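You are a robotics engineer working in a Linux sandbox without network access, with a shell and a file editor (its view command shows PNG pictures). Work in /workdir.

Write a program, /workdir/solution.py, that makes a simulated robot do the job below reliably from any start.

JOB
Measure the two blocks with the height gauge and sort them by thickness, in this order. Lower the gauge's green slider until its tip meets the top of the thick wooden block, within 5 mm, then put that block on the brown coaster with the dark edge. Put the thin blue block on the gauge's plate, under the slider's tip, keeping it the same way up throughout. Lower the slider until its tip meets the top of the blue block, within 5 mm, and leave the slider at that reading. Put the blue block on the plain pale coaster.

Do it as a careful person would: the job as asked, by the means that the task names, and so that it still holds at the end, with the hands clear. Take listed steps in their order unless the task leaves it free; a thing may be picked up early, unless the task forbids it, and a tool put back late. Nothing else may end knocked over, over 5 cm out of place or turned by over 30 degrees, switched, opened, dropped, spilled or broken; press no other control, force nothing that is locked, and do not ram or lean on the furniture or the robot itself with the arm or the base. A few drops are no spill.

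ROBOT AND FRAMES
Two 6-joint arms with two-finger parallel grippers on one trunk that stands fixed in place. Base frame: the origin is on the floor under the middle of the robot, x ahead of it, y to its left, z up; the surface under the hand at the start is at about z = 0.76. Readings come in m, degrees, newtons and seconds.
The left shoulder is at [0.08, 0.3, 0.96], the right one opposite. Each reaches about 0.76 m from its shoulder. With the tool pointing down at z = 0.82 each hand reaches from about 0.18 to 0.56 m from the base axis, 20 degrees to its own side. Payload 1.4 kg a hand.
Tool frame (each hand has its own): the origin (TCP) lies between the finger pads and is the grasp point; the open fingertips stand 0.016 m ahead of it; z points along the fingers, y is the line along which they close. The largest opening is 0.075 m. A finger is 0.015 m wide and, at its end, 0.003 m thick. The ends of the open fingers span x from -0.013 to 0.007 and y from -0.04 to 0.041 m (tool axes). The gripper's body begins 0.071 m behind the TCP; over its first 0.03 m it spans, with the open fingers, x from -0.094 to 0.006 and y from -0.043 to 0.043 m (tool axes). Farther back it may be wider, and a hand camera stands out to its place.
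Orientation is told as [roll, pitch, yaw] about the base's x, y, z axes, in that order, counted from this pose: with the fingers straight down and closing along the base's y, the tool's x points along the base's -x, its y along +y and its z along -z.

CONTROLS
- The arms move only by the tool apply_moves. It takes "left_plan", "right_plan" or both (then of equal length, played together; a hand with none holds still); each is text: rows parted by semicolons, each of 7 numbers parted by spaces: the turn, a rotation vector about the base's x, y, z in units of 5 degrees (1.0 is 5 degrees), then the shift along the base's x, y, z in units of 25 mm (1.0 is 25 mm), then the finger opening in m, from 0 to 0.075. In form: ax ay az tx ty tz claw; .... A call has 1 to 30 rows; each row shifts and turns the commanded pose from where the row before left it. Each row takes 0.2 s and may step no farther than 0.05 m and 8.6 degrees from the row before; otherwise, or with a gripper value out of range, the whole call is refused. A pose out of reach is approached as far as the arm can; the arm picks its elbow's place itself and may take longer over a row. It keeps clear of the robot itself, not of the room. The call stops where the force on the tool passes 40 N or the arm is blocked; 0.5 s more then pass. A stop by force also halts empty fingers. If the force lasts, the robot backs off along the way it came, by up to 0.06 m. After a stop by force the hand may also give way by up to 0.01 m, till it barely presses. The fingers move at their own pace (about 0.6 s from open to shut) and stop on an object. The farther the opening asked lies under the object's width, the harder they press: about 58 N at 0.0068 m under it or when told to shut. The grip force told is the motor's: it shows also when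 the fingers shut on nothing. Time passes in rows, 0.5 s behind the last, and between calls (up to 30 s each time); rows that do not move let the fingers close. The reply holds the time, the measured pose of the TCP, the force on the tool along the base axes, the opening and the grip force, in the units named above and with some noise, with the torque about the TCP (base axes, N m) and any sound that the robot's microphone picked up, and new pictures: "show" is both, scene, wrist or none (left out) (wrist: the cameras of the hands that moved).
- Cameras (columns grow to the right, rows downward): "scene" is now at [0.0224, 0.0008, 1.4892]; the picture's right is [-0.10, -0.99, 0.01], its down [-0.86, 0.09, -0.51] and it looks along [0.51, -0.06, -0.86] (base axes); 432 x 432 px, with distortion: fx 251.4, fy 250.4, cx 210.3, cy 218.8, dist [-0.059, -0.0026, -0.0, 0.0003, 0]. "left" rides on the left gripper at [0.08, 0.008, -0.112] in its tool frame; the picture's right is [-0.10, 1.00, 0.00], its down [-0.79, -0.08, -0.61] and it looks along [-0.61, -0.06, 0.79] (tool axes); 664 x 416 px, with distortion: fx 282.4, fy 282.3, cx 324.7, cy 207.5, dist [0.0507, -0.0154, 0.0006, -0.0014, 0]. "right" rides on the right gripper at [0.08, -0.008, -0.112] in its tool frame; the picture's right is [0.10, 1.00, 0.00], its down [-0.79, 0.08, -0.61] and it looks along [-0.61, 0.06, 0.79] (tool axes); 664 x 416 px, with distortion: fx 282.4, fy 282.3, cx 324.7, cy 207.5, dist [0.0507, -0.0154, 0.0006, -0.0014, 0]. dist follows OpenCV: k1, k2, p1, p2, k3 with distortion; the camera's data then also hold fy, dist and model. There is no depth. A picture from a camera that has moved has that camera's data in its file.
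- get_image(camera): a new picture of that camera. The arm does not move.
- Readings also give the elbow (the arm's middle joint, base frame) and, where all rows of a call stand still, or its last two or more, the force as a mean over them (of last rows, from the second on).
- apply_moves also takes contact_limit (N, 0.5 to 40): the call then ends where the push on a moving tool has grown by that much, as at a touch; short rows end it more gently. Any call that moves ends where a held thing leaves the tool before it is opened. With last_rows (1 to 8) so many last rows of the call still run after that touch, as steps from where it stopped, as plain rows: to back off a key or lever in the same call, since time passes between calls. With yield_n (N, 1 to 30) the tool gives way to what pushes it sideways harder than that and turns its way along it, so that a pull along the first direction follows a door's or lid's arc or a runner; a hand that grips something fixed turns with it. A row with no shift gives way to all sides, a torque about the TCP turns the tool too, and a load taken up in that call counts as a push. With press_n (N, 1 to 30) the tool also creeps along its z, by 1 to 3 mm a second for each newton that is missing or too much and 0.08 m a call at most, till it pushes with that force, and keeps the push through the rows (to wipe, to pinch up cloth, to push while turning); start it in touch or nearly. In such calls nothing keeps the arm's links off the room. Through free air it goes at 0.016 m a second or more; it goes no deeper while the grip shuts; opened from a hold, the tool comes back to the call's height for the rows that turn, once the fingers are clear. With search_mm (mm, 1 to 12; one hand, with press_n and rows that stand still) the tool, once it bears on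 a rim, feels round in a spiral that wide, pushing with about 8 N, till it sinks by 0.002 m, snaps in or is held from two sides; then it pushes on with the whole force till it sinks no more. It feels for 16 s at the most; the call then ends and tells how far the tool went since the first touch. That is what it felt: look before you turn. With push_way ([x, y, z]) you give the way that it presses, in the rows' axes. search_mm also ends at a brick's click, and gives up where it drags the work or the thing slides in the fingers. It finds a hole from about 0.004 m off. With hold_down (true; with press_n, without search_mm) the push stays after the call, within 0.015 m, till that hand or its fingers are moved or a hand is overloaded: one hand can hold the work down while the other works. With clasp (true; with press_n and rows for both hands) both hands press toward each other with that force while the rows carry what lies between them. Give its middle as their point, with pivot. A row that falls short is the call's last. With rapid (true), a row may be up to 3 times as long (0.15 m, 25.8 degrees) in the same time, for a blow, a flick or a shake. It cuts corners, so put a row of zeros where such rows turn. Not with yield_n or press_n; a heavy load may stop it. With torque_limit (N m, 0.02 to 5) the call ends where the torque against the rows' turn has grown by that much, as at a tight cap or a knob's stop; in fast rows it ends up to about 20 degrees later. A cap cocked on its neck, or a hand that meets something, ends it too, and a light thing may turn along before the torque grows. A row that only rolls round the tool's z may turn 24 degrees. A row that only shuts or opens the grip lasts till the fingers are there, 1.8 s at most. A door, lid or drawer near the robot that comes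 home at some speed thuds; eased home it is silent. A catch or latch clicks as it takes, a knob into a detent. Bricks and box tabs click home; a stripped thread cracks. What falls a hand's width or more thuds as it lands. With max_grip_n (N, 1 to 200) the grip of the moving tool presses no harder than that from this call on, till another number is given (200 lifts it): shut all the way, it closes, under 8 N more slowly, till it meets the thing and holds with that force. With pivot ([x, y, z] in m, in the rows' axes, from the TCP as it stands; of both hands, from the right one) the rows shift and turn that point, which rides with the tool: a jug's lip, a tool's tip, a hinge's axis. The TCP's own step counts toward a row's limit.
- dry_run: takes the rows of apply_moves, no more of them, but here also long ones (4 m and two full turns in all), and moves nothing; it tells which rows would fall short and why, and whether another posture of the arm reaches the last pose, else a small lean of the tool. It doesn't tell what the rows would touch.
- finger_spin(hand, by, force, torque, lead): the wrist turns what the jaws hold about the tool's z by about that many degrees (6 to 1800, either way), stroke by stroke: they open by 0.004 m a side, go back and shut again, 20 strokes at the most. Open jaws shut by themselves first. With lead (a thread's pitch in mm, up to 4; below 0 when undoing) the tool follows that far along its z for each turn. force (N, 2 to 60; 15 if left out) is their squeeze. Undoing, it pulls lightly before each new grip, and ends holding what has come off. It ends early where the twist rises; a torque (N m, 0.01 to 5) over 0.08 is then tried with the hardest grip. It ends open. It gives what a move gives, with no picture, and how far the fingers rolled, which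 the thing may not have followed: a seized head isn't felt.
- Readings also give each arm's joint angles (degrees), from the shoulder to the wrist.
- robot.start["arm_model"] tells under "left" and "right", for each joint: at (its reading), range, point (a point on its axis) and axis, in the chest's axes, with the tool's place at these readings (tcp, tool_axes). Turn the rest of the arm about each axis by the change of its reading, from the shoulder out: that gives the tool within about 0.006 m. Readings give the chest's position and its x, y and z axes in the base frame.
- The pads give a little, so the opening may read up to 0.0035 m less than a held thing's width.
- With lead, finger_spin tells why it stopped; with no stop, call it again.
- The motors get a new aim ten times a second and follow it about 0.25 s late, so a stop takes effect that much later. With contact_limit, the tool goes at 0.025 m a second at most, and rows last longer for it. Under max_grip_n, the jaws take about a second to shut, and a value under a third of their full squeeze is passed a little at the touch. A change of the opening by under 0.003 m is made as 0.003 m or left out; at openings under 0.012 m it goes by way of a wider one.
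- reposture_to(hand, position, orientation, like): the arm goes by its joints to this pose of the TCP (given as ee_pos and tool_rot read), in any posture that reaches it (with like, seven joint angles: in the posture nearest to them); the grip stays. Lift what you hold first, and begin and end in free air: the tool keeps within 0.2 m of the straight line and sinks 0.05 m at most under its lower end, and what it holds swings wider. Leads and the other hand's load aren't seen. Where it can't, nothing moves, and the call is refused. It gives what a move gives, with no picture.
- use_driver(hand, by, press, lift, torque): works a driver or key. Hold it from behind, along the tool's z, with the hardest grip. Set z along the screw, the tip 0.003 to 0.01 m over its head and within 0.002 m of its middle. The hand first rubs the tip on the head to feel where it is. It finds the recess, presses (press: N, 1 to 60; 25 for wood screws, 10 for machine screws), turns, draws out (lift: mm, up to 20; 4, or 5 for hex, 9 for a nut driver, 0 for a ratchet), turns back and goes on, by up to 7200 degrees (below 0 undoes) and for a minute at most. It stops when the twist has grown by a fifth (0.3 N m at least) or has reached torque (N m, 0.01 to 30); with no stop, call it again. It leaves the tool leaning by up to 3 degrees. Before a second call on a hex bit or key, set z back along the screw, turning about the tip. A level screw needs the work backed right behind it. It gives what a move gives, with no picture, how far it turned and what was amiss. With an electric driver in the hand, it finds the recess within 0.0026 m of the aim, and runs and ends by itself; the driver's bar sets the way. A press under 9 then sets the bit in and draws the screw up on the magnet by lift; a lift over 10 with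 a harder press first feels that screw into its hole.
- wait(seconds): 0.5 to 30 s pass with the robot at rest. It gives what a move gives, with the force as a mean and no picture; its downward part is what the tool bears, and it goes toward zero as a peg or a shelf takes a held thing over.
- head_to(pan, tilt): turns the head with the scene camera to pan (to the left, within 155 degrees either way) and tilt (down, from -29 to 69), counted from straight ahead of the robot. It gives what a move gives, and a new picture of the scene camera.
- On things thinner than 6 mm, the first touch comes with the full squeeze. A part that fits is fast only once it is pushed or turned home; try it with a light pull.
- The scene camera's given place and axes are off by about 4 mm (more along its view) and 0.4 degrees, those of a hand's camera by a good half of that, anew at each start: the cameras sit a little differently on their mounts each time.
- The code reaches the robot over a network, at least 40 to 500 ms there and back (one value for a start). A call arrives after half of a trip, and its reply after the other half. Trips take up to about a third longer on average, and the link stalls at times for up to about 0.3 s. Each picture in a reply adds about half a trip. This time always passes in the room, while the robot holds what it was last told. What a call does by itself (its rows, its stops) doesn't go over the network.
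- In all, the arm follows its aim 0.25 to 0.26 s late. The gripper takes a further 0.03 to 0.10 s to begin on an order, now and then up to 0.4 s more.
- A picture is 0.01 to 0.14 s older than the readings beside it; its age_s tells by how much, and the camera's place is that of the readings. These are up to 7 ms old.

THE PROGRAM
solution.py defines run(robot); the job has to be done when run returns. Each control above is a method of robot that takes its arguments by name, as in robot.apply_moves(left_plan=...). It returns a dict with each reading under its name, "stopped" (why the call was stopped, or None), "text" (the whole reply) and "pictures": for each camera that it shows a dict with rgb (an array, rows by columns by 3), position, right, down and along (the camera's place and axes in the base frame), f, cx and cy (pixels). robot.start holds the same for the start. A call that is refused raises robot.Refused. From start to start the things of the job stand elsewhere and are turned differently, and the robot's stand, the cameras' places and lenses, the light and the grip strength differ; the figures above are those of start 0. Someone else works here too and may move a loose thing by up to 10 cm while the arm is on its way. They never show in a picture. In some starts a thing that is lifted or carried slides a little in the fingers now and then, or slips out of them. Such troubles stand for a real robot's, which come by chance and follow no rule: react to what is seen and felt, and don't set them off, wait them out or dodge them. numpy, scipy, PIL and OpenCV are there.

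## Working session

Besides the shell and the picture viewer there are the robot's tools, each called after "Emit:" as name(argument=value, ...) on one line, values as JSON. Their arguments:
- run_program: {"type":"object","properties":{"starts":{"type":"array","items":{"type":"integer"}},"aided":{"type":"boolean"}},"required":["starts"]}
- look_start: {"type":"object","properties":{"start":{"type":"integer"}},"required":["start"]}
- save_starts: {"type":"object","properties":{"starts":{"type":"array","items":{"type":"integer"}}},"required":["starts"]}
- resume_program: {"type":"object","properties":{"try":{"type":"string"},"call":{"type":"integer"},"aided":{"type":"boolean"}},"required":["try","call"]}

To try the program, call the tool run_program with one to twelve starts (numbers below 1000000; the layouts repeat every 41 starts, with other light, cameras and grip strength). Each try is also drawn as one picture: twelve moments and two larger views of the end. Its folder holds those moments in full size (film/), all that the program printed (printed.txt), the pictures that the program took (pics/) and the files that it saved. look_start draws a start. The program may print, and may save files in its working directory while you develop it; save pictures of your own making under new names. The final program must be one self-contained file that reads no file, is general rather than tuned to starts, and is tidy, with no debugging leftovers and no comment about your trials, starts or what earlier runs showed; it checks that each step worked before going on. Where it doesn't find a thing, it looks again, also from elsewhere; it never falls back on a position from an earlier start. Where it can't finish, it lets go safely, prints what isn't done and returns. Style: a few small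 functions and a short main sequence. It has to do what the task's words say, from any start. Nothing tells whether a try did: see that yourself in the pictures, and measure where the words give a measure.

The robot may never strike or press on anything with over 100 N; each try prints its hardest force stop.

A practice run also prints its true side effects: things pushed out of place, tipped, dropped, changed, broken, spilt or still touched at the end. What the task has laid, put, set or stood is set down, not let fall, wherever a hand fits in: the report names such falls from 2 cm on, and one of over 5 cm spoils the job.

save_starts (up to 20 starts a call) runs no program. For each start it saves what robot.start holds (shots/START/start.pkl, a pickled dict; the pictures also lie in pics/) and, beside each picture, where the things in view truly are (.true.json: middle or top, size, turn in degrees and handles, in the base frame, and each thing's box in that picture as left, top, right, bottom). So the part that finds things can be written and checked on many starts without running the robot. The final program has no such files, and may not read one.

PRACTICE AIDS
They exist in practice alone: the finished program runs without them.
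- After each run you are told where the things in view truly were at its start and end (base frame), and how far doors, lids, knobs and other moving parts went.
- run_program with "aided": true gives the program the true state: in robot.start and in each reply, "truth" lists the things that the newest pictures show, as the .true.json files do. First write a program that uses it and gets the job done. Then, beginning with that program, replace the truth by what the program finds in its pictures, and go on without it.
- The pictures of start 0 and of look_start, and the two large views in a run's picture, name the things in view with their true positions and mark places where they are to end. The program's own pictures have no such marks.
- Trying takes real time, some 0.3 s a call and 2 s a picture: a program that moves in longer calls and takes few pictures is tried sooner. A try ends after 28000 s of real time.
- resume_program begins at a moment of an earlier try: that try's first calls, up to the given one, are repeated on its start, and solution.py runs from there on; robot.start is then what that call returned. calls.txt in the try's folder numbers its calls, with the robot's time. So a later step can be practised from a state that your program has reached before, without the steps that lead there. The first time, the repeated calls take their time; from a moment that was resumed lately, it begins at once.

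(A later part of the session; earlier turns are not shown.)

Emit:
run_program(starts=[0,1,2,3,4,5,7,9], aided=true)

```text
start 0: the program ran to its end; ended at 512 s after 212 calls; force stops 2, the hardest at 52 N; side effects: none; picture: runs/009_start0/film.png
truly, at the start (base frame, m): gauge slider middle [0.544, 0.014, 0.926], slid to 0.0015 (shut 0.0, open 0.109); wood block middle [0.488, 0.078, 0.842], turned -135.0 degrees; coaster middle [0.436, -0.112, 0.765], turned 8.0 degrees; printed mounting block middle [0.349, 0.001, 0.768], turned 127.0 degrees; gauge plate top [0.491, 0.074, 0.795], turned -135.0 degrees; birch coaster blank middle [0.199, -0.168, 0.764], turned 124.0 degrees; dubbing pick middle [0.293, -0.406, 0.764], turned -140.0 degrees; whip finisher middle [0.403, -0.308, 0.764], turned -131.0 degrees; fly reel middle [0.246, -0.501, 0.783], turned -135.0 degrees; resin head fly middle [0.419, -0.392, 0.775], turned -135.0 degrees; cork pad middle [0.431, -0.403, 0.766], turned -135.0 degrees; resin head fly middle [0.438, -0.412, 0.775], turned -135.0 degrees; gauge clear button middle [0.402, 0.093, 0.778], slid to -0.0 (shut 0.0, open 0.003); bead head hook middle [0.493, -0.189, 0.762], turned 135.0 degrees; line winder cradle middle [0.389, -0.559, 0.794], turned to 0.0 degrees (shut 0.0, open 360.0); ultraviolet torch switch middle [0.539, -0.302, 0.792], turned to -18.0 degrees (shut -18.0, open 18.0)
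truly, at the end (base frame, m): gauge slider middle [0.545, 0.015, 0.927], slid to 0.0 (shut 0.0, open 0.109); wood block middle [0.453, -0.132, 0.817], turned -158.0 degrees; coaster middle [0.452, -0.133, 0.765], turned 13.0 degrees; printed mounting block middle [0.493, 0.073, 0.803], turned 136.0 degrees; gauge plate top [0.492, 0.075, 0.795], turned -135.0 degrees; birch coaster blank middle [0.199, -0.168, 0.764], turned 124.0 degrees; line winder crank middle [0.282, -0.65, 0.854], turned to 0.0 degrees (shut 0.0, open 360.0); fly reel middle [0.246, -0.501, 0.783], turned -135.0 degrees; line winder zero button middle [0.237, -0.633, 0.792], slid to -0.0 (shut 0.0, open 0.003); fly reel middle [0.154, -0.593, 0.783], turned -135.0 degrees; line winder supply spool middle [0.396, -0.636, 0.854], turned to 0.0 degrees (shut 0.0, open 360.0); dubbing pick middle [0.293, -0.406, 0.764], turned -140.0 degrees; line winder cradle middle [0.389, -0.559, 0.794], turned to 0.0 degrees (shut 0.0, open 360.0); resin head fly middle [0.419, -0.392, 0.775], turned -135.0 degrees; resin head fly middle [0.438, -0.412, 0.775], turned -135.0 degrees; cork pad middle [0.431, -0.403, 0.766], turned -135.0 degrees
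truly, parts that move: gauge slider slides from 0 (shut) to 109 (open) mm: 1.5 at the start, 0 to 15.1 on the way, 0 at the end; gauge clear button slides from 0 (shut) to 3 (open) mm: -0 at the start, -0 to -0 on the way, -0 at the end; line winder cradle turns from 0 (shut) to 360 (open) degrees: 0 at the start, 0 to 0 on the way, 0 at the end; ultraviolet torch switch turns from -18 (shut) to 18 (open) degrees: -18 at the start, -18 to -18 on the way, -18 at the end; line winder crank turns from 0 (shut) to 360 (open) degrees: 0 at the start, 0 to 0 on the way, 0 at the end; line winder supply spool turns from 0 (shut) to 360 (open) degrees: 0 at the start, 0 to 0 on the way, 0 at the end; rotary vise crank turns from 0 (shut) to 360 (open) degrees: 0 at the start, 0 to 0 on the way, 0 at the end; rotary vise cam lever turns from 0 (shut) to 70 (open) degrees: 70 at the start, 70 to 70 on the way, 70 at the end
trying again: stopped in row 2 (right hand): the force on the tool passed its limit at 40 N (the readings are from after the stop); the commanded pose is now the measured one
trying again: stopped in row 15 (left hand): the force on the tool passed its limit at 52 N (the readings are from after the stop); the commanded pose is now the measured one
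trying again: slider is no longer where it was
trying again: slider is no longer where it was
trying again: slider is no longer where it was
trying again: slider is no longer where it was
trying again: slider is no longer where it was
trying again: slider is no longer where it was
not done: measure the blue block; put the blue block on the pale coaster; see that the wooden block is still on the brown coaster
calls 212 sim time 512.2 cpu 85

start 1: the program ran to its end; ended at 649 s after 323 calls; force stops 0; side effects: none; picture: runs/009_start1/film.png
truly, at the start (base frame, m): gauge slider middle [0.65, -0.021, 0.926], slid to 0.0015 (shut 0.0, open 0.109); wood block middle [0.594, 0.042, 0.842], turned -135.0 degrees; coaster middle [0.53, -0.163, 0.765], turned -135.0 degrees; printed mounting block middle [0.443, -0.021, 0.768], turned -155.0 degrees; gauge plate top [0.598, 0.039, 0.795], turned -135.0 degrees; birch coaster blank middle [0.369, -0.147, 0.764], turned -168.0 degrees; whip finisher middle [0.509, -0.343, 0.764], turned -131.0 degrees; dubbing pick middle [0.399, -0.442, 0.764], turned -140.0 degrees; resin head fly middle [0.525, -0.428, 0.775], turned -135.0 degrees; cork pad middle [0.537, -0.438, 0.766], turned -135.0 degrees; resin head fly middle [0.544, -0.448, 0.775], turned -135.0 degrees; bead head hook middle [0.599, -0.224, 0.762], turned 135.0 degrees; fly reel middle [0.352, -0.536, 0.783], turned -135.0 degrees; ultraviolet torch switch middle [0.645, -0.337, 0.792], turned to -18.0 degrees (shut -18.0, open 18.0); ultraviolet torch middle [0.647, -0.336, 0.773], turned -60.0 degrees; bead head hook middle [0.641, -0.182, 0.762], turned 135.0 degrees
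truly, at the end (base frame, m): gauge slider middle [0.65, -0.021, 0.911], slid to 0.0161 (shut 0.0, open 0.109); wood block middle [0.532, 0.046, 0.842], turned -133.0 degrees; coaster middle [0.53, -0.163, 0.765], turned -135.0 degrees; printed mounting block middle [0.443, -0.021, 0.768], turned -155.0 degrees; birch coaster blank middle [0.369, -0.147, 0.764], turned -168.0 degrees; line wax tin middle [0.141, -0.566, 0.77], turned -135.0 degrees; fly reel middle [0.26, -0.628, 0.783], turned -135.0 degrees; fly reel middle [0.352, -0.536, 0.783], turned -135.0 degrees; line winder crank middle [0.388, -0.685, 0.854], turned to 0.0 degrees (shut 0.0, open 360.0); line winder zero button middle [0.343, -0.668, 0.792], slid to -0.0 (shut 0.0, open 0.003); dubbing pick middle [0.399, -0.442, 0.764], turned -140.0 degrees; line winder supply spool middle [0.502, -0.672, 0.854], turned to 0.0 degrees (shut 0.0, open 360.0); line winder cradle middle [0.495, -0.594, 0.794], turned to 0.0 degrees (shut 0.0, open 360.0); resin head fly middle [0.525, -0.428, 0.775], turned -135.0 degrees; resin head fly middle [0.544, -0.448, 0.775], turned -135.0 degrees; cork pad middle [0.537, -0.438, 0.766], turned -135.0 degrees
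truly, parts that move: gauge slider slides from 0 (shut) to 109 (open) mm: 1.5 at the start, 1.5 to 16.1 on the way, 16.1 at the end; ultraviolet torch switch turns from -18 (shut) to 18 (open) degrees: -18 at the start, -18 to -18 on the way, -18 at the end; line winder cradle turns from 0 (shut) to 360 (open) degrees: 0 at the start, 0 to 0 on the way, 0 at the end; line winder crank turns from 0 (shut) to 360 (open) degrees: 0 at the start, 0 to 0 on the way, 0 at the end; line winder supply spool turns from 0 (shut) to 360 (open) degrees: 0 at the start, 0 to 0 on the way, 0 at the end; blue block hole neck slides from 0 (shut) to 5 (open) mm: -0 at the start, -0 to -0 on the way, -0 at the end; gauge clear button slides from 0 (shut) to 3 (open) mm: -0 at the start, -0 to -0 on the way, -0 at the end; rotary vise crank turns from 0 (shut) to 360 (open) degrees: 0 at the start, 0 to 0 on the way, 0 at the end
trying again: brown is no longer where it was
trying again: brown is no longer where it was
trying again: brown is no longer where it was
trying again: brown is no longer where it was
trying again: brown is no longer where it was
trying again: brown is no longer where it was
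trying again: brown is no longer where it was
trying again: brown is no longer where it was
not done: put the wooden block on the brown coaster; measure the blue block; put the blue block on the pale coaster; see that the wooden block is still on the brown coaster
calls 323 sim time 649.0 cpu 77

start 2: the program ran to its end; ended at 551 s after 293 calls; force stops 0; side effects: none; picture: runs/009_start2/film.png
truly, at the start (base frame, m): gauge slider middle [0.65, -0.021, 0.926], slid to 0.0015 (shut 0.0, open 0.109); wood block middle [0.594, 0.042, 0.842], turned -135.0 degrees; coaster middle [0.479, -0.147, 0.765], turned -2.0 degrees; printed mounting block middle [0.422, -0.043, 0.768], turned -49.0 degrees; gauge plate top [0.598, 0.039, 0.795], turned -135.0 degrees; birch coaster blank middle [0.353, -0.226, 0.764], turned -98.0 degrees; whip finisher middle [0.509, -0.343, 0.764], turned -131.0 degrees; dubbing pick middle [0.399, -0.442, 0.764], turned -140.0 degrees; resin head fly middle [0.525, -0.428, 0.775], turned -135.0 degrees; cork pad middle [0.537, -0.438, 0.766], turned -135.0 degrees; resin head fly middle [0.544, -0.448, 0.775], turned -135.0 degrees; bead head hook middle [0.599, -0.224, 0.762], turned 135.0 degrees; fly reel middle [0.352, -0.536, 0.783], turned -135.0 degrees; ultraviolet torch middle [0.647, -0.336, 0.773], turned -60.0 degrees; blue block hole neck middle [0.422, -0.043, 0.771], slid to -0.0 (shut 0.0, open 0.005); gauge clear button middle [0.508, 0.058, 0.778], slid to -0.0 (shut 0.0, open 0.003)
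truly, at the end (base frame, m): gauge slider middle [0.65, -0.021, 0.913], slid to 0.0145 (shut 0.0, open 0.109); wood block middle [0.529, 0.037, 0.842], turned -136.0 degrees; coaster middle [0.479, -0.147, 0.765], turned -2.0 degrees; printed mounting block middle [0.422, -0.043, 0.768], turned -49.0 degrees; gauge plate top [0.598, 0.039, 0.795], turned -135.0 degrees; birch coaster blank middle [0.353, -0.226, 0.764], turned -98.0 degrees; line wax tin middle [0.141, -0.566, 0.77], turned -135.0 degrees; fly reel middle [0.26, -0.628, 0.783], turned -135.0 degrees; fly reel middle [0.352, -0.536, 0.783], turned -135.0 degrees; line winder crank middle [0.388, -0.685, 0.854], turned to 0.0 degrees (shut 0.0, open 360.0); line winder zero button middle [0.343, -0.668, 0.792], slid to -0.0 (shut 0.0, open 0.003); dubbing pick middle [0.399, -0.442, 0.764], turned -140.0 degrees; line winder cradle middle [0.495, -0.594, 0.794], turned to 0.0 degrees (shut 0.0, open 360.0); line winder supply spool middle [0.502, -0.672, 0.854], turned to 0.0 degrees (shut 0.0, open 360.0); resin head fly middle [0.525, -0.428, 0.775], turned -135.0 degrees; resin head fly middle [0.544, -0.448, 0.775], turned -135.0 degrees
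truly, parts that move: gauge slider slides from 0 (shut) to 109 (open) mm: 1.5 at the start, 1.5 to 15 on the way, 14.5 at the end; blue block hole neck slides from 0 (shut) to 5 (open) mm: -0 at the start, -0 to -0 on the way, -0 at the end; gauge clear button slides from 0 (shut) to 3 (open) mm: -0 at the start, -0 to -0 on the way, -0 at the end; line winder cradle turns from 0 (shut) to 360 (open) degrees: 0 at the start, 0 to 0 on the way, 0 at the end; line winder crank turns from 0 (shut) to 360 (open) degrees: 0 at the start, 0 to 0 on the way, 0 at the end; line winder supply spool turns from 0 (shut) to 360 (open) degrees: 0 at the start, 0 to 0 on the way, 0 at the end; rotary vise crank turns from 0 (shut) to 360 (open) degrees: 0 at the start, 0 to 0 on the way, 0 at the end; rotary vise cam lever turns from 0 (shut) to 70 (open) degrees: 70 at the start, 70 to 70 on the way, 70 at the end
trying again: brown is no longer where it was
trying again: brown is no longer where it was
trying again: brown is no longer where it was
trying again: brown is no longer where it was
trying again: brown is no longer where it was
trying again: brown is no longer where it was
trying again: brown is no longer where it was
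trying again: brown is no longer where it was
not done: put the wooden block on the brown coaster; measure the blue block; put the blue block on the pale coaster; see that the wooden block is still on the brown coaster
calls 293 sim time 551.4 cpu 78

start 3: the program ran to its end; ended at 549 s after 301 calls; force stops 0; side effects: none; picture: runs/009_start3/film.png
truly, at the start (base frame, m): gauge slider middle [0.65, -0.021, 0.926], slid to 0.0015 (shut 0.0, open 0.109); wood block middle [0.594, 0.042, 0.842], turned -135.0 degrees; coaster middle [0.523, -0.128, 0.765], turned -59.0 degrees; printed mounting block middle [0.427, -0.035, 0.768], turned -142.0 degrees; gauge plate top [0.598, 0.039, 0.795], turned -135.0 degrees; birch coaster blank middle [0.339, -0.165, 0.764], turned -71.0 degrees; whip finisher middle [0.509, -0.343, 0.764], turned -131.0 degrees; dubbing pick middle [0.399, -0.442, 0.764], turned -140.0 degrees; resin head fly middle [0.525, -0.428, 0.775], turned -135.0 degrees; cork pad middle [0.537, -0.438, 0.766], turned -135.0 degrees; resin head fly middle [0.544, -0.448, 0.775], turned -135.0 degrees; bead head hook middle [0.599, -0.224, 0.762], turned 135.0 degrees; fly reel middle [0.352, -0.536, 0.783], turned -135.0 degrees; ultraviolet torch switch middle [0.645, -0.337, 0.792], turned to -18.0 degrees (shut -18.0, open 18.0); ultraviolet torch middle [0.647, -0.336, 0.773], turned -60.0 degrees; blue block hole neck middle [0.427, -0.035, 0.771], slid to -0.0 (shut 0.0, open 0.005)
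truly, at the end (base frame, m): gauge slider middle [0.65, -0.021, 0.912], slid to 0.0154 (shut 0.0, open 0.109); wood block middle [0.528, 0.037, 0.845], turned -134.0 degrees; coaster middle [0.523, -0.128, 0.765], turned -59.0 degrees; printed mounting block middle [0.427, -0.035, 0.768], turned -142.0 degrees; gauge plate top [0.598, 0.039, 0.795], turned -135.0 degrees; birch coaster blank middle [0.339, -0.165, 0.764], turned -71.0 degrees; line wax tin middle [0.141, -0.566, 0.77], turned -135.0 degrees; fly reel middle [0.26, -0.628, 0.783], turned -135.0 degrees; fly reel middle [0.352, -0.536, 0.783], turned -135.0 degrees; line winder crank middle [0.388, -0.685, 0.854], turned to 0.0 degrees (shut 0.0, open 360.0); line winder zero button middle [0.343, -0.668, 0.792], slid to -0.0 (shut 0.0, open 0.003); dubbing pick middle [0.399, -0.442, 0.764], turned -140.0 degrees; line winder supply spool middle [0.502, -0.672, 0.854], turned to 0.0 degrees (shut 0.0, open 360.0); line winder cradle middle [0.495, -0.594, 0.794], turned to 0.0 degrees (shut 0.0, open 360.0); resin head fly middle [0.525, -0.428, 0.775], turned -135.0 degrees; resin head fly middle [0.544, -0.448, 0.775], turned -135.0 degrees
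truly, parts that move: gauge slider slides from 0 (shut) to 109 (open) mm: 1.5 at the start, 1.5 to 15.4 on the way, 15.4 at the end; ultraviolet torch switch turns from -18 (shut) to 18 (open) degrees: -18 at the start, -18 to -18 on the way, -18 at the end; blue block hole neck slides from 0 (shut) to 5 (open) mm: -0 at the start, -0 to -0 on the way, -0 at the end; line winder cradle turns from 0 (shut) to 360 (open) degrees: 0 at the start, 0 to 0 on the way, 0 at the end; line winder crank turns from 0 (shut) to 360 (open) degrees: 0 at the start, 0 to 0 on the way, 0 at the end; line winder supply spool turns from 0 (shut) to 360 (open) degrees: 0 at the start, 0 to 0 on the way, 0 at the end; gauge clear button slides from 0 (shut) to 3 (open) mm: -0 at the start, -0 to -0 on the way, -0 at the end; rotary vise crank turns from 0 (shut) to 360 (open) degrees: 0 at the start, 0 to 0 on the way, 0 at the end
trying again: brown is no longer where it was
trying again: brown is no longer where it was
trying again: brown is no longer where it was
trying again: brown is no longer where it was
trying again: brown is no longer where it was
trying again: stopped in row 4 (right hand): the held thing left the tool; the commanded pose is now the measured one
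trying again: brown is no longer where it was
trying again: brown is no longer where it was
not done: put the wooden block on the brown coaster; measure the blue block; put the blue block on the pale coaster; see that the wooden block is still on the brown coaster
calls 301 sim time 548.9 cpu 79

start 4: the program ran to its end; ended at 550 s after 234 calls; force stops 0; side effects: none; picture: runs/009_start4/film.png
truly, at the start (base frame, m): gauge slider middle [0.544, -0.056, 0.926], slid to 0.0015 (shut 0.0, open 0.109); wood block middle [0.488, 0.007, 0.842], turned -135.0 degrees; coaster middle [0.438, -0.17, 0.765], turned 114.0 degrees; printed mounting block middle [0.332, -0.096, 0.768], turned 179.0 degrees; gauge plate top [0.491, 0.004, 0.795], turned -135.0 degrees; birch coaster blank middle [0.25, -0.296, 0.764], turned -143.0 degrees; whip finisher middle [0.403, -0.378, 0.764], turned -131.0 degrees; bead head hook middle [0.493, -0.259, 0.762], turned 135.0 degrees; ultraviolet torch switch middle [0.539, -0.372, 0.792], turned to -18.0 degrees (shut -18.0, open 18.0); ultraviolet torch middle [0.541, -0.371, 0.773], turned -60.0 degrees; resin head fly middle [0.419, -0.463, 0.775], turned -135.0 degrees; bead head hook middle [0.535, -0.217, 0.762], turned 135.0 degrees; cork pad middle [0.431, -0.474, 0.766], turned -135.0 degrees; resin head fly middle [0.438, -0.483, 0.775], turned -135.0 degrees; dubbing pick middle [0.293, -0.477, 0.764], turned -140.0 degrees; blue block hole neck middle [0.332, -0.096, 0.771], slid to -0.0 (shut 0.0, open 0.005)
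truly, at the end (base frame, m): gauge slider middle [0.544, -0.056, 0.833], slid to 0.094 (shut 0.0, open 0.109); wood block middle [0.444, -0.169, 0.817], turned -136.0 degrees; coaster middle [0.438, -0.17, 0.765], turned 114.0 degrees; printed mounting block middle [0.493, 0.008, 0.803], turned -136.0 degrees; gauge plate top [0.492, 0.003, 0.795], turned -135.0 degrees; birch coaster blank middle [0.25, -0.296, 0.764], turned -143.0 degrees; fly reel middle [0.246, -0.571, 0.783], turned -135.0 degrees; dubbing pick middle [0.293, -0.477, 0.764], turned -140.0 degrees; line winder crank middle [0.282, -0.72, 0.854], turned to 0.0 degrees (shut 0.0, open 360.0); fly reel middle [0.154, -0.663, 0.783], turned -135.0 degrees; line winder cradle middle [0.389, -0.629, 0.794], turned to 0.0 degrees (shut 0.0, open 360.0); line winder zero button middle [0.237, -0.704, 0.792], slid to -0.0 (shut 0.0, open 0.003); resin head fly middle [0.419, -0.463, 0.775], turned -135.0 degrees; line winder supply spool middle [0.396, -0.707, 0.854], turned to 0.0 degrees (shut 0.0, open 360.0); resin head fly middle [0.438, -0.483, 0.775], turned -135.0 degrees; cork pad middle [0.431, -0.474, 0.766], turned -135.0 degrees
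truly, parts that move: gauge slider slides from 0 (shut) to 109 (open) mm: 1.5 at the start, 1.5 to 94.1 on the way, 94 at the end; ultraviolet torch switch turns from -18 (shut) to 18 (open) degrees: -18 at the start, -18 to -18 on the way, -18 at the end; blue block hole neck slides from 0 (shut) to 5 (open) mm: -0 at the start, -0 to -0 on the way, 0 at the end; line winder crank turns from 0 (shut) to 360 (open) degrees: 0 at the start, 0 to 0 on the way, 0 at the end; line winder supply spool turns from 0 (shut) to 360 (open) degrees: 0 at the start, 0 to 0 on the way, 0 at the end; line winder cradle turns from 0 (shut) to 360 (open) degrees: 0 at the start, 0 to 0 on the way, 0 at the end; gauge clear button slides from 0 (shut) to 3 (open) mm: -0 at the start, -0 to -0 on the way, -0 at the end; rotary vise crank turns from 0 (shut) to 360 (open) degrees: 0 at the start, 0 to 0 on the way, 0 at the end
trying again: the gauge does not look as expected
trying again: the gauge does not look as expected
trying again: the gauge does not look as expected
trying again: the gauge does not look as expected
trying again: the gauge does not look as expected
trying again: the gauge does not look as expected
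trying again: the gauge does not look as expected
not done: measure the blue block; put the blue block on the pale coaster; see that the wooden block is still on the brown coaster
calls 234 sim time 550.1 cpu 84

start 5: the program ran to its end; ended at 424 s after 206 calls; force stops 0; side effects: none; picture: runs/009_start5/film.png
truly, at the start (base frame, m): gauge slider middle [0.579, -0.092, 0.926], slid to 0.0015 (shut 0.0, open 0.109); wood block middle [0.523, -0.028, 0.842], turned -135.0 degrees; coaster middle [0.478, -0.221, 0.765], turned 37.0 degrees; printed mounting block middle [0.402, -0.083, 0.768], turned 75.0 degrees; gauge plate top [0.527, -0.032, 0.795], turned -135.0 degrees; birch coaster blank middle [0.342, -0.363, 0.764], turned 132.0 degrees; whip finisher middle [0.438, -0.414, 0.764], turned -131.0 degrees; bead head hook middle [0.528, -0.295, 0.762], turned 135.0 degrees; bead head hook middle [0.571, -0.252, 0.762], turned 135.0 degrees; resin head fly middle [0.454, -0.499, 0.775], turned -135.0 degrees; ultraviolet torch middle [0.576, -0.407, 0.773], turned -60.0 degrees; dubbing pick middle [0.328, -0.512, 0.764], turned -140.0 degrees; blue block hole neck middle [0.402, -0.083, 0.771], slid to -0.0 (shut 0.0, open 0.005); cork pad middle [0.467, -0.509, 0.766], turned -135.0 degrees; resin head fly middle [0.474, -0.518, 0.775], turned -135.0 degrees; bead head hook middle [0.613, -0.21, 0.762], turned 135.0 degrees
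truly, at the end (base frame, m): gauge slider middle [0.579, -0.092, 0.834], slid to 0.0933 (shut 0.0, open 0.109); wood block middle [0.484, -0.226, 0.817], turned -149.0 degrees; coaster middle [0.478, -0.22, 0.765], turned 38.0 degrees; printed mounting block middle [0.341, -0.364, 0.776], turned -12.0 degrees; gauge plate top [0.527, -0.032, 0.795], turned -135.0 degrees; birch coaster blank middle [0.342, -0.363, 0.764], turned 132.0 degrees; fly reel middle [0.281, -0.607, 0.783], turned -135.0 degrees; dubbing pick middle [0.328, -0.512, 0.764], turned -140.0 degrees; fly reel middle [0.19, -0.699, 0.783], turned -135.0 degrees; line winder crank middle [0.317, -0.756, 0.854], turned to 0.0 degrees (shut 0.0, open 360.0); line wax tin middle [0.071, -0.636, 0.77], turned -135.0 degrees; line winder zero button middle [0.272, -0.739, 0.792], slid to -0.0 (shut 0.0, open 0.003); resin head fly middle [0.454, -0.499, 0.775], turned -135.0 degrees; line winder cradle middle [0.424, -0.665, 0.794], turned to 0.0 degrees (shut 0.0, open 360.0); line winder supply spool middle [0.431, -0.742, 0.854], turned to 0.0 degrees (shut 0.0, open 360.0); resin head fly middle [0.474, -0.518, 0.775], turned -135.0 degrees
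truly, parts that move: gauge slider slides from 0 (shut) to 109 (open) mm: 1.5 at the start, 1.5 to 94.1 on the way, 93.3 at the end; blue block hole neck slides from 0 (shut) to 5 (open) mm: -0 at the start, -0 to -0 on the way, 0 at the end; line winder crank turns from 0 (shut) to 360 (open) degrees: 0 at the start, 0 to 0 on the way, 0 at the end; line winder cradle turns from 0 (shut) to 360 (open) degrees: 0 at the start, 0 to 0 on the way, 0 at the end; line winder supply spool turns from 0 (shut) to 360 (open) degrees: 0 at the start, 0 to 0 on the way, 0 at the end; rotary vise crank turns from 0 (shut) to 360 (open) degrees: 0 at the start, 0 to 0 on the way, 0 at the end; rotary vise cam lever turns from 0 (shut) to 70 (open) degrees: 70 at the start, 70 to 70 on the way, 70 at the end; magnifier lamp head turns from 0 (shut) to 50 (open) degrees: -0 at the start, -0 to -0 on the way, -0 at the end
trying again: slider is no longer where it was
trying again: no room to grip blue
done
calls 206 sim time 423.4 cpu 69

start 7: the program ran to its end; ended at 292 s after 147 calls; force stops 0; side effects: none; picture: runs/009_start7/film.png
truly, at the start (base frame, m): gauge slider middle [0.579, -0.021, 0.926], slid to 0.0015 (shut 0.0, open 0.109); wood block middle [0.523, 0.042, 0.842], turned -135.0 degrees; coaster middle [0.428, -0.213, 0.765], turned 141.0 degrees; printed mounting block middle [0.375, -0.012, 0.768], turned 36.0 degrees; gauge plate top [0.527, 0.039, 0.795], turned -135.0 degrees; birch coaster blank middle [0.22, -0.199, 0.764], turned -18.0 degrees; whip finisher middle [0.438, -0.343, 0.764], turned -131.0 degrees; resin head fly middle [0.454, -0.428, 0.775], turned -135.0 degrees; dubbing pick middle [0.328,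 -0.442, 0.764], turned -140.0 degrees; bead head hook middle [0.528, -0.224, 0.762], turned 135.0 degrees; cork pad middle [0.467, -0.438, 0.766], turned -135.0 degrees; resin head fly middle [0.474, -0.448, 0.775], turned -135.0 degrees; ultraviolet torch switch middle [0.575, -0.337, 0.792], turned to -18.0 degrees (shut -18.0, open 18.0); ultraviolet torch middle [0.576, -0.336, 0.773], turned -60.0 degrees; gauge clear button middle [0.437, 0.058, 0.778], slid to -0.0 (shut 0.0, open 0.003); hook hone middle [0.58, -0.509, 0.768], turned -55.0 degrees
truly, at the end (base frame, m): gauge slider middle [0.579, -0.021, 0.833], slid to 0.0938 (shut 0.0, open 0.109); wood block middle [0.431, -0.22, 0.817], turned -137.0 degrees; coaster middle [0.428, -0.213, 0.765], turned 141.0 degrees; printed mounting block middle [0.217, -0.2, 0.776], turned -28.0 degrees; gauge plate top [0.527, 0.039, 0.795], turned -135.0 degrees; birch coaster blank middle [0.22, -0.199, 0.764], turned -18.0 degrees; fly reel middle [0.281, -0.536, 0.783], turned -135.0 degrees; line winder crank middle [0.317, -0.685, 0.854], turned to 0.0 degrees (shut 0.0, open 360.0); fly reel middle [0.19, -0.628, 0.783], turned -135.0 degrees; line wax tin middle [0.071, -0.566, 0.77], turned -135.0 degrees; line winder zero button middle [0.272, -0.668, 0.792], slid to -0.0 (shut 0.0, open 0.003); dubbing pick middle [0.328, -0.442, 0.764], turned -140.0 degrees; line winder cradle middle [0.424, -0.594, 0.794], turned to 0.0 degrees (shut 0.0, open 360.0); line winder supply spool middle [0.431, -0.672, 0.854], turned to 0.0 degrees (shut 0.0, open 360.0); resin head fly middle [0.454, -0.428, 0.775], turned -135.0 degrees; resin head fly middle [0.474, -0.448, 0.775], turned -135.0 degrees
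truly, parts that move: gauge slider slides from 0 (shut) to 109 (open) mm: 1.5 at the start, 1.5 to 94.1 on the way, 93.8 at the end; ultraviolet torch switch turns from -18 (shut) to 18 (open) degrees: -18 at the start, -18 to -18 on the way, -18 at the end; gauge clear button slides from 0 (shut) to 3 (open) mm: -0 at the start, -0 to -0 on the way, -0 at the end; line winder cradle turns from 0 (shut) to 360 (open) degrees: 0 at the start, 0 to 0 on the way, 0 at the end; line winder crank turns from 0 (shut) to 360 (open) degrees: 0 at the start, 0 to 0 on the way, 0 at the end; line winder supply spool turns from 0 (shut) to 360 (open) degrees: 0 at the start, 0 to 0 on the way, 0 at the end; rotary vise crank turns from 0 (shut) to 360 (open) degrees: 0 at the start, 0 to 0 on the way, 0 at the end; rotary vise cam lever turns from 0 (shut) to 70 (open) degrees: 70 at the start, 70 to 70 on the way, 70 at the end
done
calls 147 sim time 292.1 cpu 48

start 9: the program ran to its end; ended at 650 s after 344 calls; force stops 0; side effects: none; picture: runs/009_start9/film.png
truly, at the start (base frame, m): gauge slider middle [0.721, -0.021, 0.926], slid to 0.0015 (shut 0.0, open 0.109); wood block middle [0.665, 0.042, 0.842], turned -135.0 degrees; coaster middle [0.59, -0.107, 0.765], turned -23.0 degrees; printed mounting block middle [0.467, -0.146, 0.768], turned 27.0 degrees; gauge plate top [0.668, 0.039, 0.795], turned -135.0 degrees; birch coaster blank middle [0.338, -0.223, 0.764], turned 37.0 degrees; dubbing pick middle [0.469, -0.442, 0.764], turned -140.0 degrees; blue block hole neck middle [0.467, -0.146, 0.771], slid to -0.0 (shut 0.0, open 0.005); whip finisher middle [0.58, -0.343, 0.764], turned -131.0 degrees; fly reel middle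 [0.423, -0.536, 0.783], turned -135.0 degrees; cork pad middle [0.608, -0.438, 0.766], turned -135.0 degrees; bead head hook middle [0.67, -0.224, 0.762], turned 135.0 degrees; gauge clear button middle [0.579, 0.058, 0.778], slid to -0.0 (shut 0.0, open 0.003); ultraviolet torch middle [0.718, -0.336, 0.773], turned -60.0 degrees; line wax tin middle [0.212, -0.566, 0.77], turned -135.0 degrees; line winder cradle middle [0.566, -0.594, 0.794], turned to 0.0 degrees (shut 0.0, open 360.0)
truly, at the end (base frame, m): gauge slider middle [0.728, -0.019, 0.911], slid to 0.0157 (shut 0.0, open 0.109); wood block middle [0.609, 0.027, 0.842], turned -131.0 degrees; coaster middle [0.59, -0.107, 0.765], turned -23.0 degrees; printed mounting block middle [0.467, -0.146, 0.768], turned 27.0 degrees; birch coaster blank middle [0.338, -0.223, 0.764], turned 37.0 degrees; wax applicator middle [0.141, -0.481, 0.78], turned -135.0 degrees; line wax tin middle [0.212, -0.566, 0.77], turned -135.0 degrees; fly reel middle [0.331, -0.628, 0.783], turned -135.0 degrees; fly reel middle [0.423, -0.536, 0.783], turned -135.0 degrees; line winder zero button middle [0.414, -0.668, 0.792], slid to -0.0 (shut 0.0, open 0.003); line winder crank middle [0.459, -0.685, 0.854], turned to 0.0 degrees (shut 0.0, open 360.0); dubbing pick middle [0.469, -0.442, 0.764], turned -140.0 degrees; line winder cradle middle [0.566, -0.594, 0.794], turned to 0.0 degrees (shut 0.0, open 360.0); line winder supply spool middle [0.573, -0.672, 0.854], turned to 0.0 degrees (shut 0.0, open 360.0)
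truly, parts that move: gauge slider slides from 0 (shut) to 109 (open) mm: 1.5 at the start, 1.5 to 15.7 on the way, 15.7 at the end; blue block hole neck slides from 0 (shut) to 5 (open) mm: -0 at the start, -0 to -0 on the way, -0 at the end; gauge clear button slides from 0 (shut) to 3 (open) mm: -0 at the start, -0 to -0 on the way, -0 at the end; line winder cradle turns from 0 (shut) to 360 (open) degrees: 0 at the start, 0 to 0 on the way, 0 at the end; line winder crank turns from 0 (shut) to 360 (open) degrees: 0 at the start, 0 to 0 on the way, 0 at the end; line winder supply spool turns from 0 (shut) to 360 (open) degrees: 0 at the start, 0 to 0 on the way, 0 at the end; rotary vise crank turns from 0 (shut) to 360 (open) degrees: 0 at the start, 0 to 0 on the way, 0 at the end; rotary vise cam lever turns from 0 (shut) to 70 (open) degrees: 70 at the start, 70 to 70 on the way, 70 at the end
trying again: the gauge does not look as expected
trying again: brown is no longer where it was
trying again: brown is no longer where it was
trying again: brown is no longer where it was
trying again: brown is no longer where it was
trying again: brown is no longer where it was
trying again: brown is no longer where it was
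trying again: brown is no longer where it was
trying again: brown is no longer where it was
not done: put the wooden block on the brown coaster; measure the blue block; put the blue block on the pale coaster; see that the wooden block is still on the brown coaster
calls 344 sim time 649.9 cpu 83
```

```bash
cd /workdir; grep -v '^        ga' runs/009_start0/detail.txt | sed -n '22,118p' | cut -c1-190
```

```text
[40] t=74 survey ga(494 76 760 -45) wo(487 77 795 -134) bl(352 2 760 -52) br(435 -111 760 -45) pa(199 -168 760 -45) rd 93.0 | ga 0.69/0.76 sl 0.72/0.90 wo 0.74/0.98 bl 0.83/1.00 br 0.70/1.00
  plan slide right [ 0.5  0.7 -0.5] [ 95.  -45.   25.5] 0.33933780267851427
    [41] travel right to [415.2 -45.2 981.4] off [-5.1  0.3 -3.8] [-0.1  0.9 -1. ]
  [42] look right ('gauge', 'slider', 'wood') -> True E [13.5 -3.2  5.2] [0.2 2.9 0.3] | ga 0.62/0.50 sl 0.68/0.77 wo 0.66/0.92 bl 0.00/0.00 br 0.00/0.00 pa 0.00/0.00
    [44] travel right to [474.2 -32.6 946.7] off [2.8 1.8 7.3] [ 0.8 -0.   0.3]
  [45] look right ('slider',) -> True E [11.3  4.6  8.1] [-1.6  2.4 -1.9] | ga 0.56/0.57 sl 0.61/0.57 wo 0.70/0.65 bl 0.00/0.00 br 0.00/0.00 pa 0.00/0.00
    [50] go off [ 0.6 -0.4 -0.9] [-0.1  0.1 -0. ]
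    [52] go off [1.6 0.8 0.6] [-0.2 -0.2  0. ]
    [53] go off [-0.2 -0.3  0.1] [-0.  -0.  -0.1]
  [54] took slider right width 19.2 off [ 0.8 -1.5  0.6] [-0.  -0.1 -0.5]
    [62] pressed True at [530.4 -24.2 915.8]
  [64] slid ga(494 76 760 -45) wo(489 79 795 -135) bl(352 2 760 -52) br(435 -111 760 -45) pa(199 -168 760 -45) rd 94.8
    [65] travel right to [415.2 -45.2 981.4] off [-2.7 -1.7 -5.5] [-0.9  0.2 -0.3]
  [66] look right ('gauge', 'slider', 'wood') -> True E [12.6 -1.2  6.5] [-0.1  3.1  0.2] | ga 0.62/0.50 sl 0.67/0.64 wo 0.69/0.89 bl 0.00/0.00 br 0.00/0.00 pa 0.00/0.00
    [67] travel left to [ 200.  500. 1020.] off [  37.4 -185.4 -150. ] [ 12.9  -2.8 -67. ]
    [68] travel right to [ 200. -500. 1020.] off [ 3.6 -1.7  7.9] [-0.5 -0.8  0.3]
[69] t=132 survey ga(495 76 760 -45) wo(487 77 795 -134) bl(352 2 760 -55) br(435 -111 760 -44) pa(199 -168 760 -46) rd 94.3 | ga 0.70/0.76 sl 0.72/0.92 wo 0.74/0.98 bl 0.83/1.00 br 0.70/1.0
  plan carry wood right tilt 45 [32. -0. 73.] None 0.6834899320770119
    [71] travel right to [432.5  21.4 914. ] off [-2.3 -2.3  0.4] [-0.1  0.4 -0.8]
  [72] look right ('wood',) -> True E [14.  -6.6  5.2] [0.2 3.4 0.1] | ga 0.58/0.45 sl 0.57/0.52 wo 0.67/1.00 bl 0.00/0.00 br 0.00/0.00 pa 0.00/0.00
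    [73] go off [ 0.4 -0.6  0.9] [-0.2 -0.1  0.3]
    [74] go off [-0.1 -0.5  0.5] [-0.1 -0.   0.4]
    [77] go off [1.5 1.6 1.7] [ 0.4 -0.3 -0.3]
  [78] took wood right width 44.6 off [1.5 1.6 1.7] [ 0.5 -0.2 -0.1]
      TRUTH reading 97.4
      TRUTH wood (0.488, 0.078, 0.795, -135.0, 0) -> (0.48, 0.088, 0.795, -137.0, 3)
      TRUTH wood (0.48, 0.088, 0.795, -137.0, 3) -> (0.443, 0.126, 0.795, -133.0, 0)
      TRUTH wood (0.443, 0.126, 0.795, -133.0, 0) -> (0.438, 0.13, 0.795, -131.0, 3)
      TRUTH wood (0.438, 0.13, 0.795, -131.0, 3) -> (0.456, 0.114, 0.795, -134.0, 1)
    [83] go off [2.2 0.5 0.4] [1.1 0.4 0.2]
      TRUTH wood (0.456, 0.114, 0.795, -134.0, 1) -> (0.448, 0.104, 0.795, -134.0, 4)
      TRUTH wood (0.448, 0.104, 0.795, -134.0, 4) -> (0.451, 0.105, 0.802, -135.0, 4)
      TRUTH wood (0.451, 0.105, 0.802, -135.0, 4) -> (0.455, 0.113, 0.816, -134.0, 1)
    [89] go off [0.3 1.  1.5] [ 0.3 -0.1  0.2]
  [89] lifted width 44.6 lead [ 6.5  7.2 35.8] [ 2.9 -3.6 -0.8]
      TRUTH wood (0.455, 0.113, 0.816, -134.0, 1) -> (0.432, -0.104, 0.803, -163.0, 2)
    [90] travel right to [ 406.4 -119.1  866.7] off [-3.7  3.3  9. ] [-0.7 -0.8  0.6]
      TRUTH wood (0.432, -0.104, 0.803, -163.0, 2) -> (0.437, -0.107, 0.802, -164.0, 1)
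      TRUTH wood (0.437, -0.107, 0.802, -164.0, 1) -> (0.436, -0.107, 0.796, -164.0, 1)
    [92] go off [-0.   0.3  0. ] [ 0.3 -0.2 -0.1]
  [93] look right ('brown',) -> True E [ 9.8 -2.6  9.3] [-0.2  3.2 -0.7] | ga 0.51/0.38 sl 0.37/0.20 wo 0.48/0.69 bl 0.61/0.37 br 0.38/0.40 pa 0.00/0.00
      TRUTH wood (0.436, -0.107, 0.796, -164.0, 1) -> (0.426, -0.115, 0.785, -164.0, 1)
      TRUTH wood (0.426, -0.115, 0.785, -164.0, 1) -> (0.431, -0.113, 0.795, -163.0, 1)
    [96] go off [ 0.1 -0.1  0.4] [ 0.3 -0.1  0.1]
      TRUTH wood (0.431, -0.113, 0.795, -163.0, 1) -> (0.431, -0.113, 0.791, -163.0, 2)
      TRUTH wood (0.431, -0.113, 0.791, -163.0, 2) -> (0.429, -0.114, 0.786, -163.0, 1)
      TRUTH wood (0.429, -0.114, 0.786, -163.0, 1) -> (0.431, -0.114, 0.782, -163.0, 1)
      TRUTH wood (0.431, -0.114, 0.782, -163.0, 1) -> (0.43, -0.114, 0.777, -163.0, 1)
      TRUTH wood (0.43, -0.114, 0.777, -163.0, 1) -> (0.43, -0.114, 0.772, -164.0, 1)
      TRUTH wood (0.43, -0.114, 0.772, -164.0, 1) -> (0.434, -0.113, 0.77, -164.0, 3)
      TRUTH wood (0.434, -0.113, 0.77, -164.0, 3) -> (0.437, -0.111, 0.77, -163.0, 0)
    [109] pressed True at [ 412.  -117.   839.9]
  [111] delivered ga(495 76 760 -45) wo(434 -111 770 -164) bl(351 2 760 -54) br(434 -111 760 -44) pa(199 -168 760 -46) rd 96.6
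    [112] travel left to [ 200.  500. 1020.] off [  37.8 -185.5 -149.7] [ 13.   -2.9 -67.1]
    [113] travel right to [ 200. -500. 1020.] off [-2.1 -0.8 -2.9] [-0.   0.1 -0.3]
[114] t=212 survey ga(494 76 760 -45) wo(434 -110 770 -163) bl(352 2 760 -55) br(435 -111 760 -44) pa(198 -168 760 -46) rd 96.6 | ga 0.71/0.80 sl 0.73/0.92 wo 0.63/1.00 bl 0.83/1.00 br 0.69/
    [115] travel left to [ 200.  500. 1020.] off [  37.8 -185.6 -149.7] [ 13.   -2.9 -67.1]
[116] t=217 survey ga(494 76 760 -45) wo(434 -110 770 -163) bl(352 2 760 -55) br(436 -111 760 -44) pa(198 -168 760 -46) rd 96.6 | ga 0.71/0.80 sl 0.72/0.92 wo 0.63/1.00 bl 0.83/1.00 br 0.68/
  plan carry blue left tilt 56 [-18.9   0.   19.6] None 2.60731426042768
    [117] travel left to [415.2 154.9 981.4] off [ 1.6  0.5 -2.2] [-0.1  0.3  0.2]
  [118] look left ('gauge',) -> True E [19.9 13.9  1. ] [ 2.4  4.9 -1. ] | ga 0.69/0.69 sl 0.73/0.86 wo 0.60/0.87 bl 0.60/0.57 br 0.66/0.44 pa 0.00/0.00
    [120] travel left to [307.6  61.2 815.9] off [ 1.5 -1.5  6.2] [-0.4 -0.7 -0.4]
  [121] look left ('blue',) -> True E [28.8 20.   0.1] [0.7 5.8 0.2] | ga 0.43/0.62 sl 0.23/0.07 wo 0.88/1.00 bl 0.70/1.00 br 0.61/0.44 pa 0.86/0.83
    [123] go off [-0.7 -0.  -0.8] [0.1 0.1 0.1]
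    [124] go off [-0.6  0.6  0.7] [0.1 0.1 0.1]
    [125] go off [0.4 0.8 0.1] [0.1 0.1 0.1]
      TRUTH blue (0.349, 0.001, 0.76, 127.0, 0) -> (0.353, 0.003, 0.76, 127.0, 0)
  [126] took blue left width 41.2 off [ 1.8 -0.9  0.5] [-0.2 -0.2  0.4]
      TRUTH wood (0.437, -0.111, 0.77, -163.0, 0) -> (0.453, -0.132, 0.77, -158.0, 0)
      TRUTH brown (0.436, -0.112, 0.76, 8.0, 0) -> (0.452, -0.133, 0.76, 13.0, 0)
      TRUTH blue (0.353, 0.003, 0.76, 127.0, 0) -> (0.395, -0.085, 0.76, 129.0, 11)
   [127] lift TROUBLE stopped in row 15 (left hand): the force on the tool passed its limit at 52 N (the readings are from after the stop); the commanded pose is now the measured one
trying again: stopped in row 15 (left hand): the force on the tool passed its limit at 52 N (the readings are from after the stop); the commanded pose is now the measured one
      TRUTH blue (0.395, -0.085, 0.76, 129.0, 11) -> (0.46, 0.101, 0.807, 136.0, 3)
    [128] travel left to [448.3 122.4 829.1] off [-0.8 -2.9 -2.2] [ 0.1  0.7 -0. ]
    [128] go off [-0.8 -2.9 -2.2] [ 0.1  0.7 -0. ]
  [129] look left () -> True E [29.3 27.  -2.8] [4.5 5.1 0.8] | ga 0.49/0.59 sl 0.41/0.47 wo 0.73/0.79 bl 0.70/0.73 br 0.42/0.21 pa 0.00/0.00
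      TRUTH blue (0.46, 0.101, 0.807, 136.0, 3) -> (0.456, 0.103, 0.808, 140.0, 6)
    [130] go off [ 0.   0.5 -0.6] [ 0.   0.2 -0.2]
      TRUTH blue (0.456, 0.103, 0.808, 140.0, 6) -> (0.457, 0.103, 0.804, 140.0, 6)
      TRUTH blue (0.457, 0.103, 0.804, 140.0, 6) -> (0.455, 0.103, 0.798, 140.0, 6)
      TRUTH blue (0.455, 0.103, 0.798, 140.0, 6) -> (0.46, 0.101, 0.795, 140.0, 7)
    [136] pressed True at [446.  124.6 817. ]
      TRUTH blue (0.46, 0.101, 0.795, 140.0, 7) -> (0.461, 0.1, 0.795, 140.0, 0)
  [138] delivered ga(494 76 760 -45) wo(438 -111 770 -163) bl(460 110 795 -45) br(437 -111 760 -44) pa(198 -167 760 -46) rd 101.4
    [139] travel left to [ 200.  500. 1020.] off [-1.8  0.4 -2.5] [ 0.  -0.  -1.1]
[140] t=273 survey ga(494 76 760 -45) wo(450 -131 770 -160) bl(462 101 795 -39) br(452 -133 760 -44) pa(199 -168 760 -46) rd 101.4 | ga 0.71/0.80 sl 0.68/0.92 wo 0.61/1.00 bl 0.68/1.00 br 0.
  plan carry blue left tilt 63 [-13.1   0.   18.4] None 2.3575562019607297
    [142] travel left to [406.8 145.9 842.9] off [1.4 2.  7.1] [-0.2 -0.1  1.5]
  [143] look left ('blue',) -> True E [25.4 21.1  7.2] [1.  6.1 0.5] | ga 0.65/0.78 sl 0.59/0.86 wo 0.86/1.00 bl 0.48/1.00 br 0.65/0.49 pa 0.00/0.00
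    [145] go off [ 0.5 -0.4 -0.3] [ 0.2  0.1 -0.4]
    [146] go off [-0.3  1.2  1.6] [-0.1 -0.2  0. ]
    [147] go off [ 1.5 -0.2 -0. ] [-0.1 -0.1 -0.3]
  [148] took blue left width 41.2 off [ 2.2 -0.4  0.3] [-0.  -0.1 -0.1]
      TRUTH blue (0.461, 0.1, 0.795, 140.0, 0) -> (0.457, 0.101, 0.797, 138.0, 2)
      TRUTH blue (0.457, 0.101, 0.797, 138.0, 2) -> (0.46, 0.1, 0.808, 138.0, 1)
    [151] go off [-0.2 -0.8 -0. ] [0.  0.1 0.1]
```

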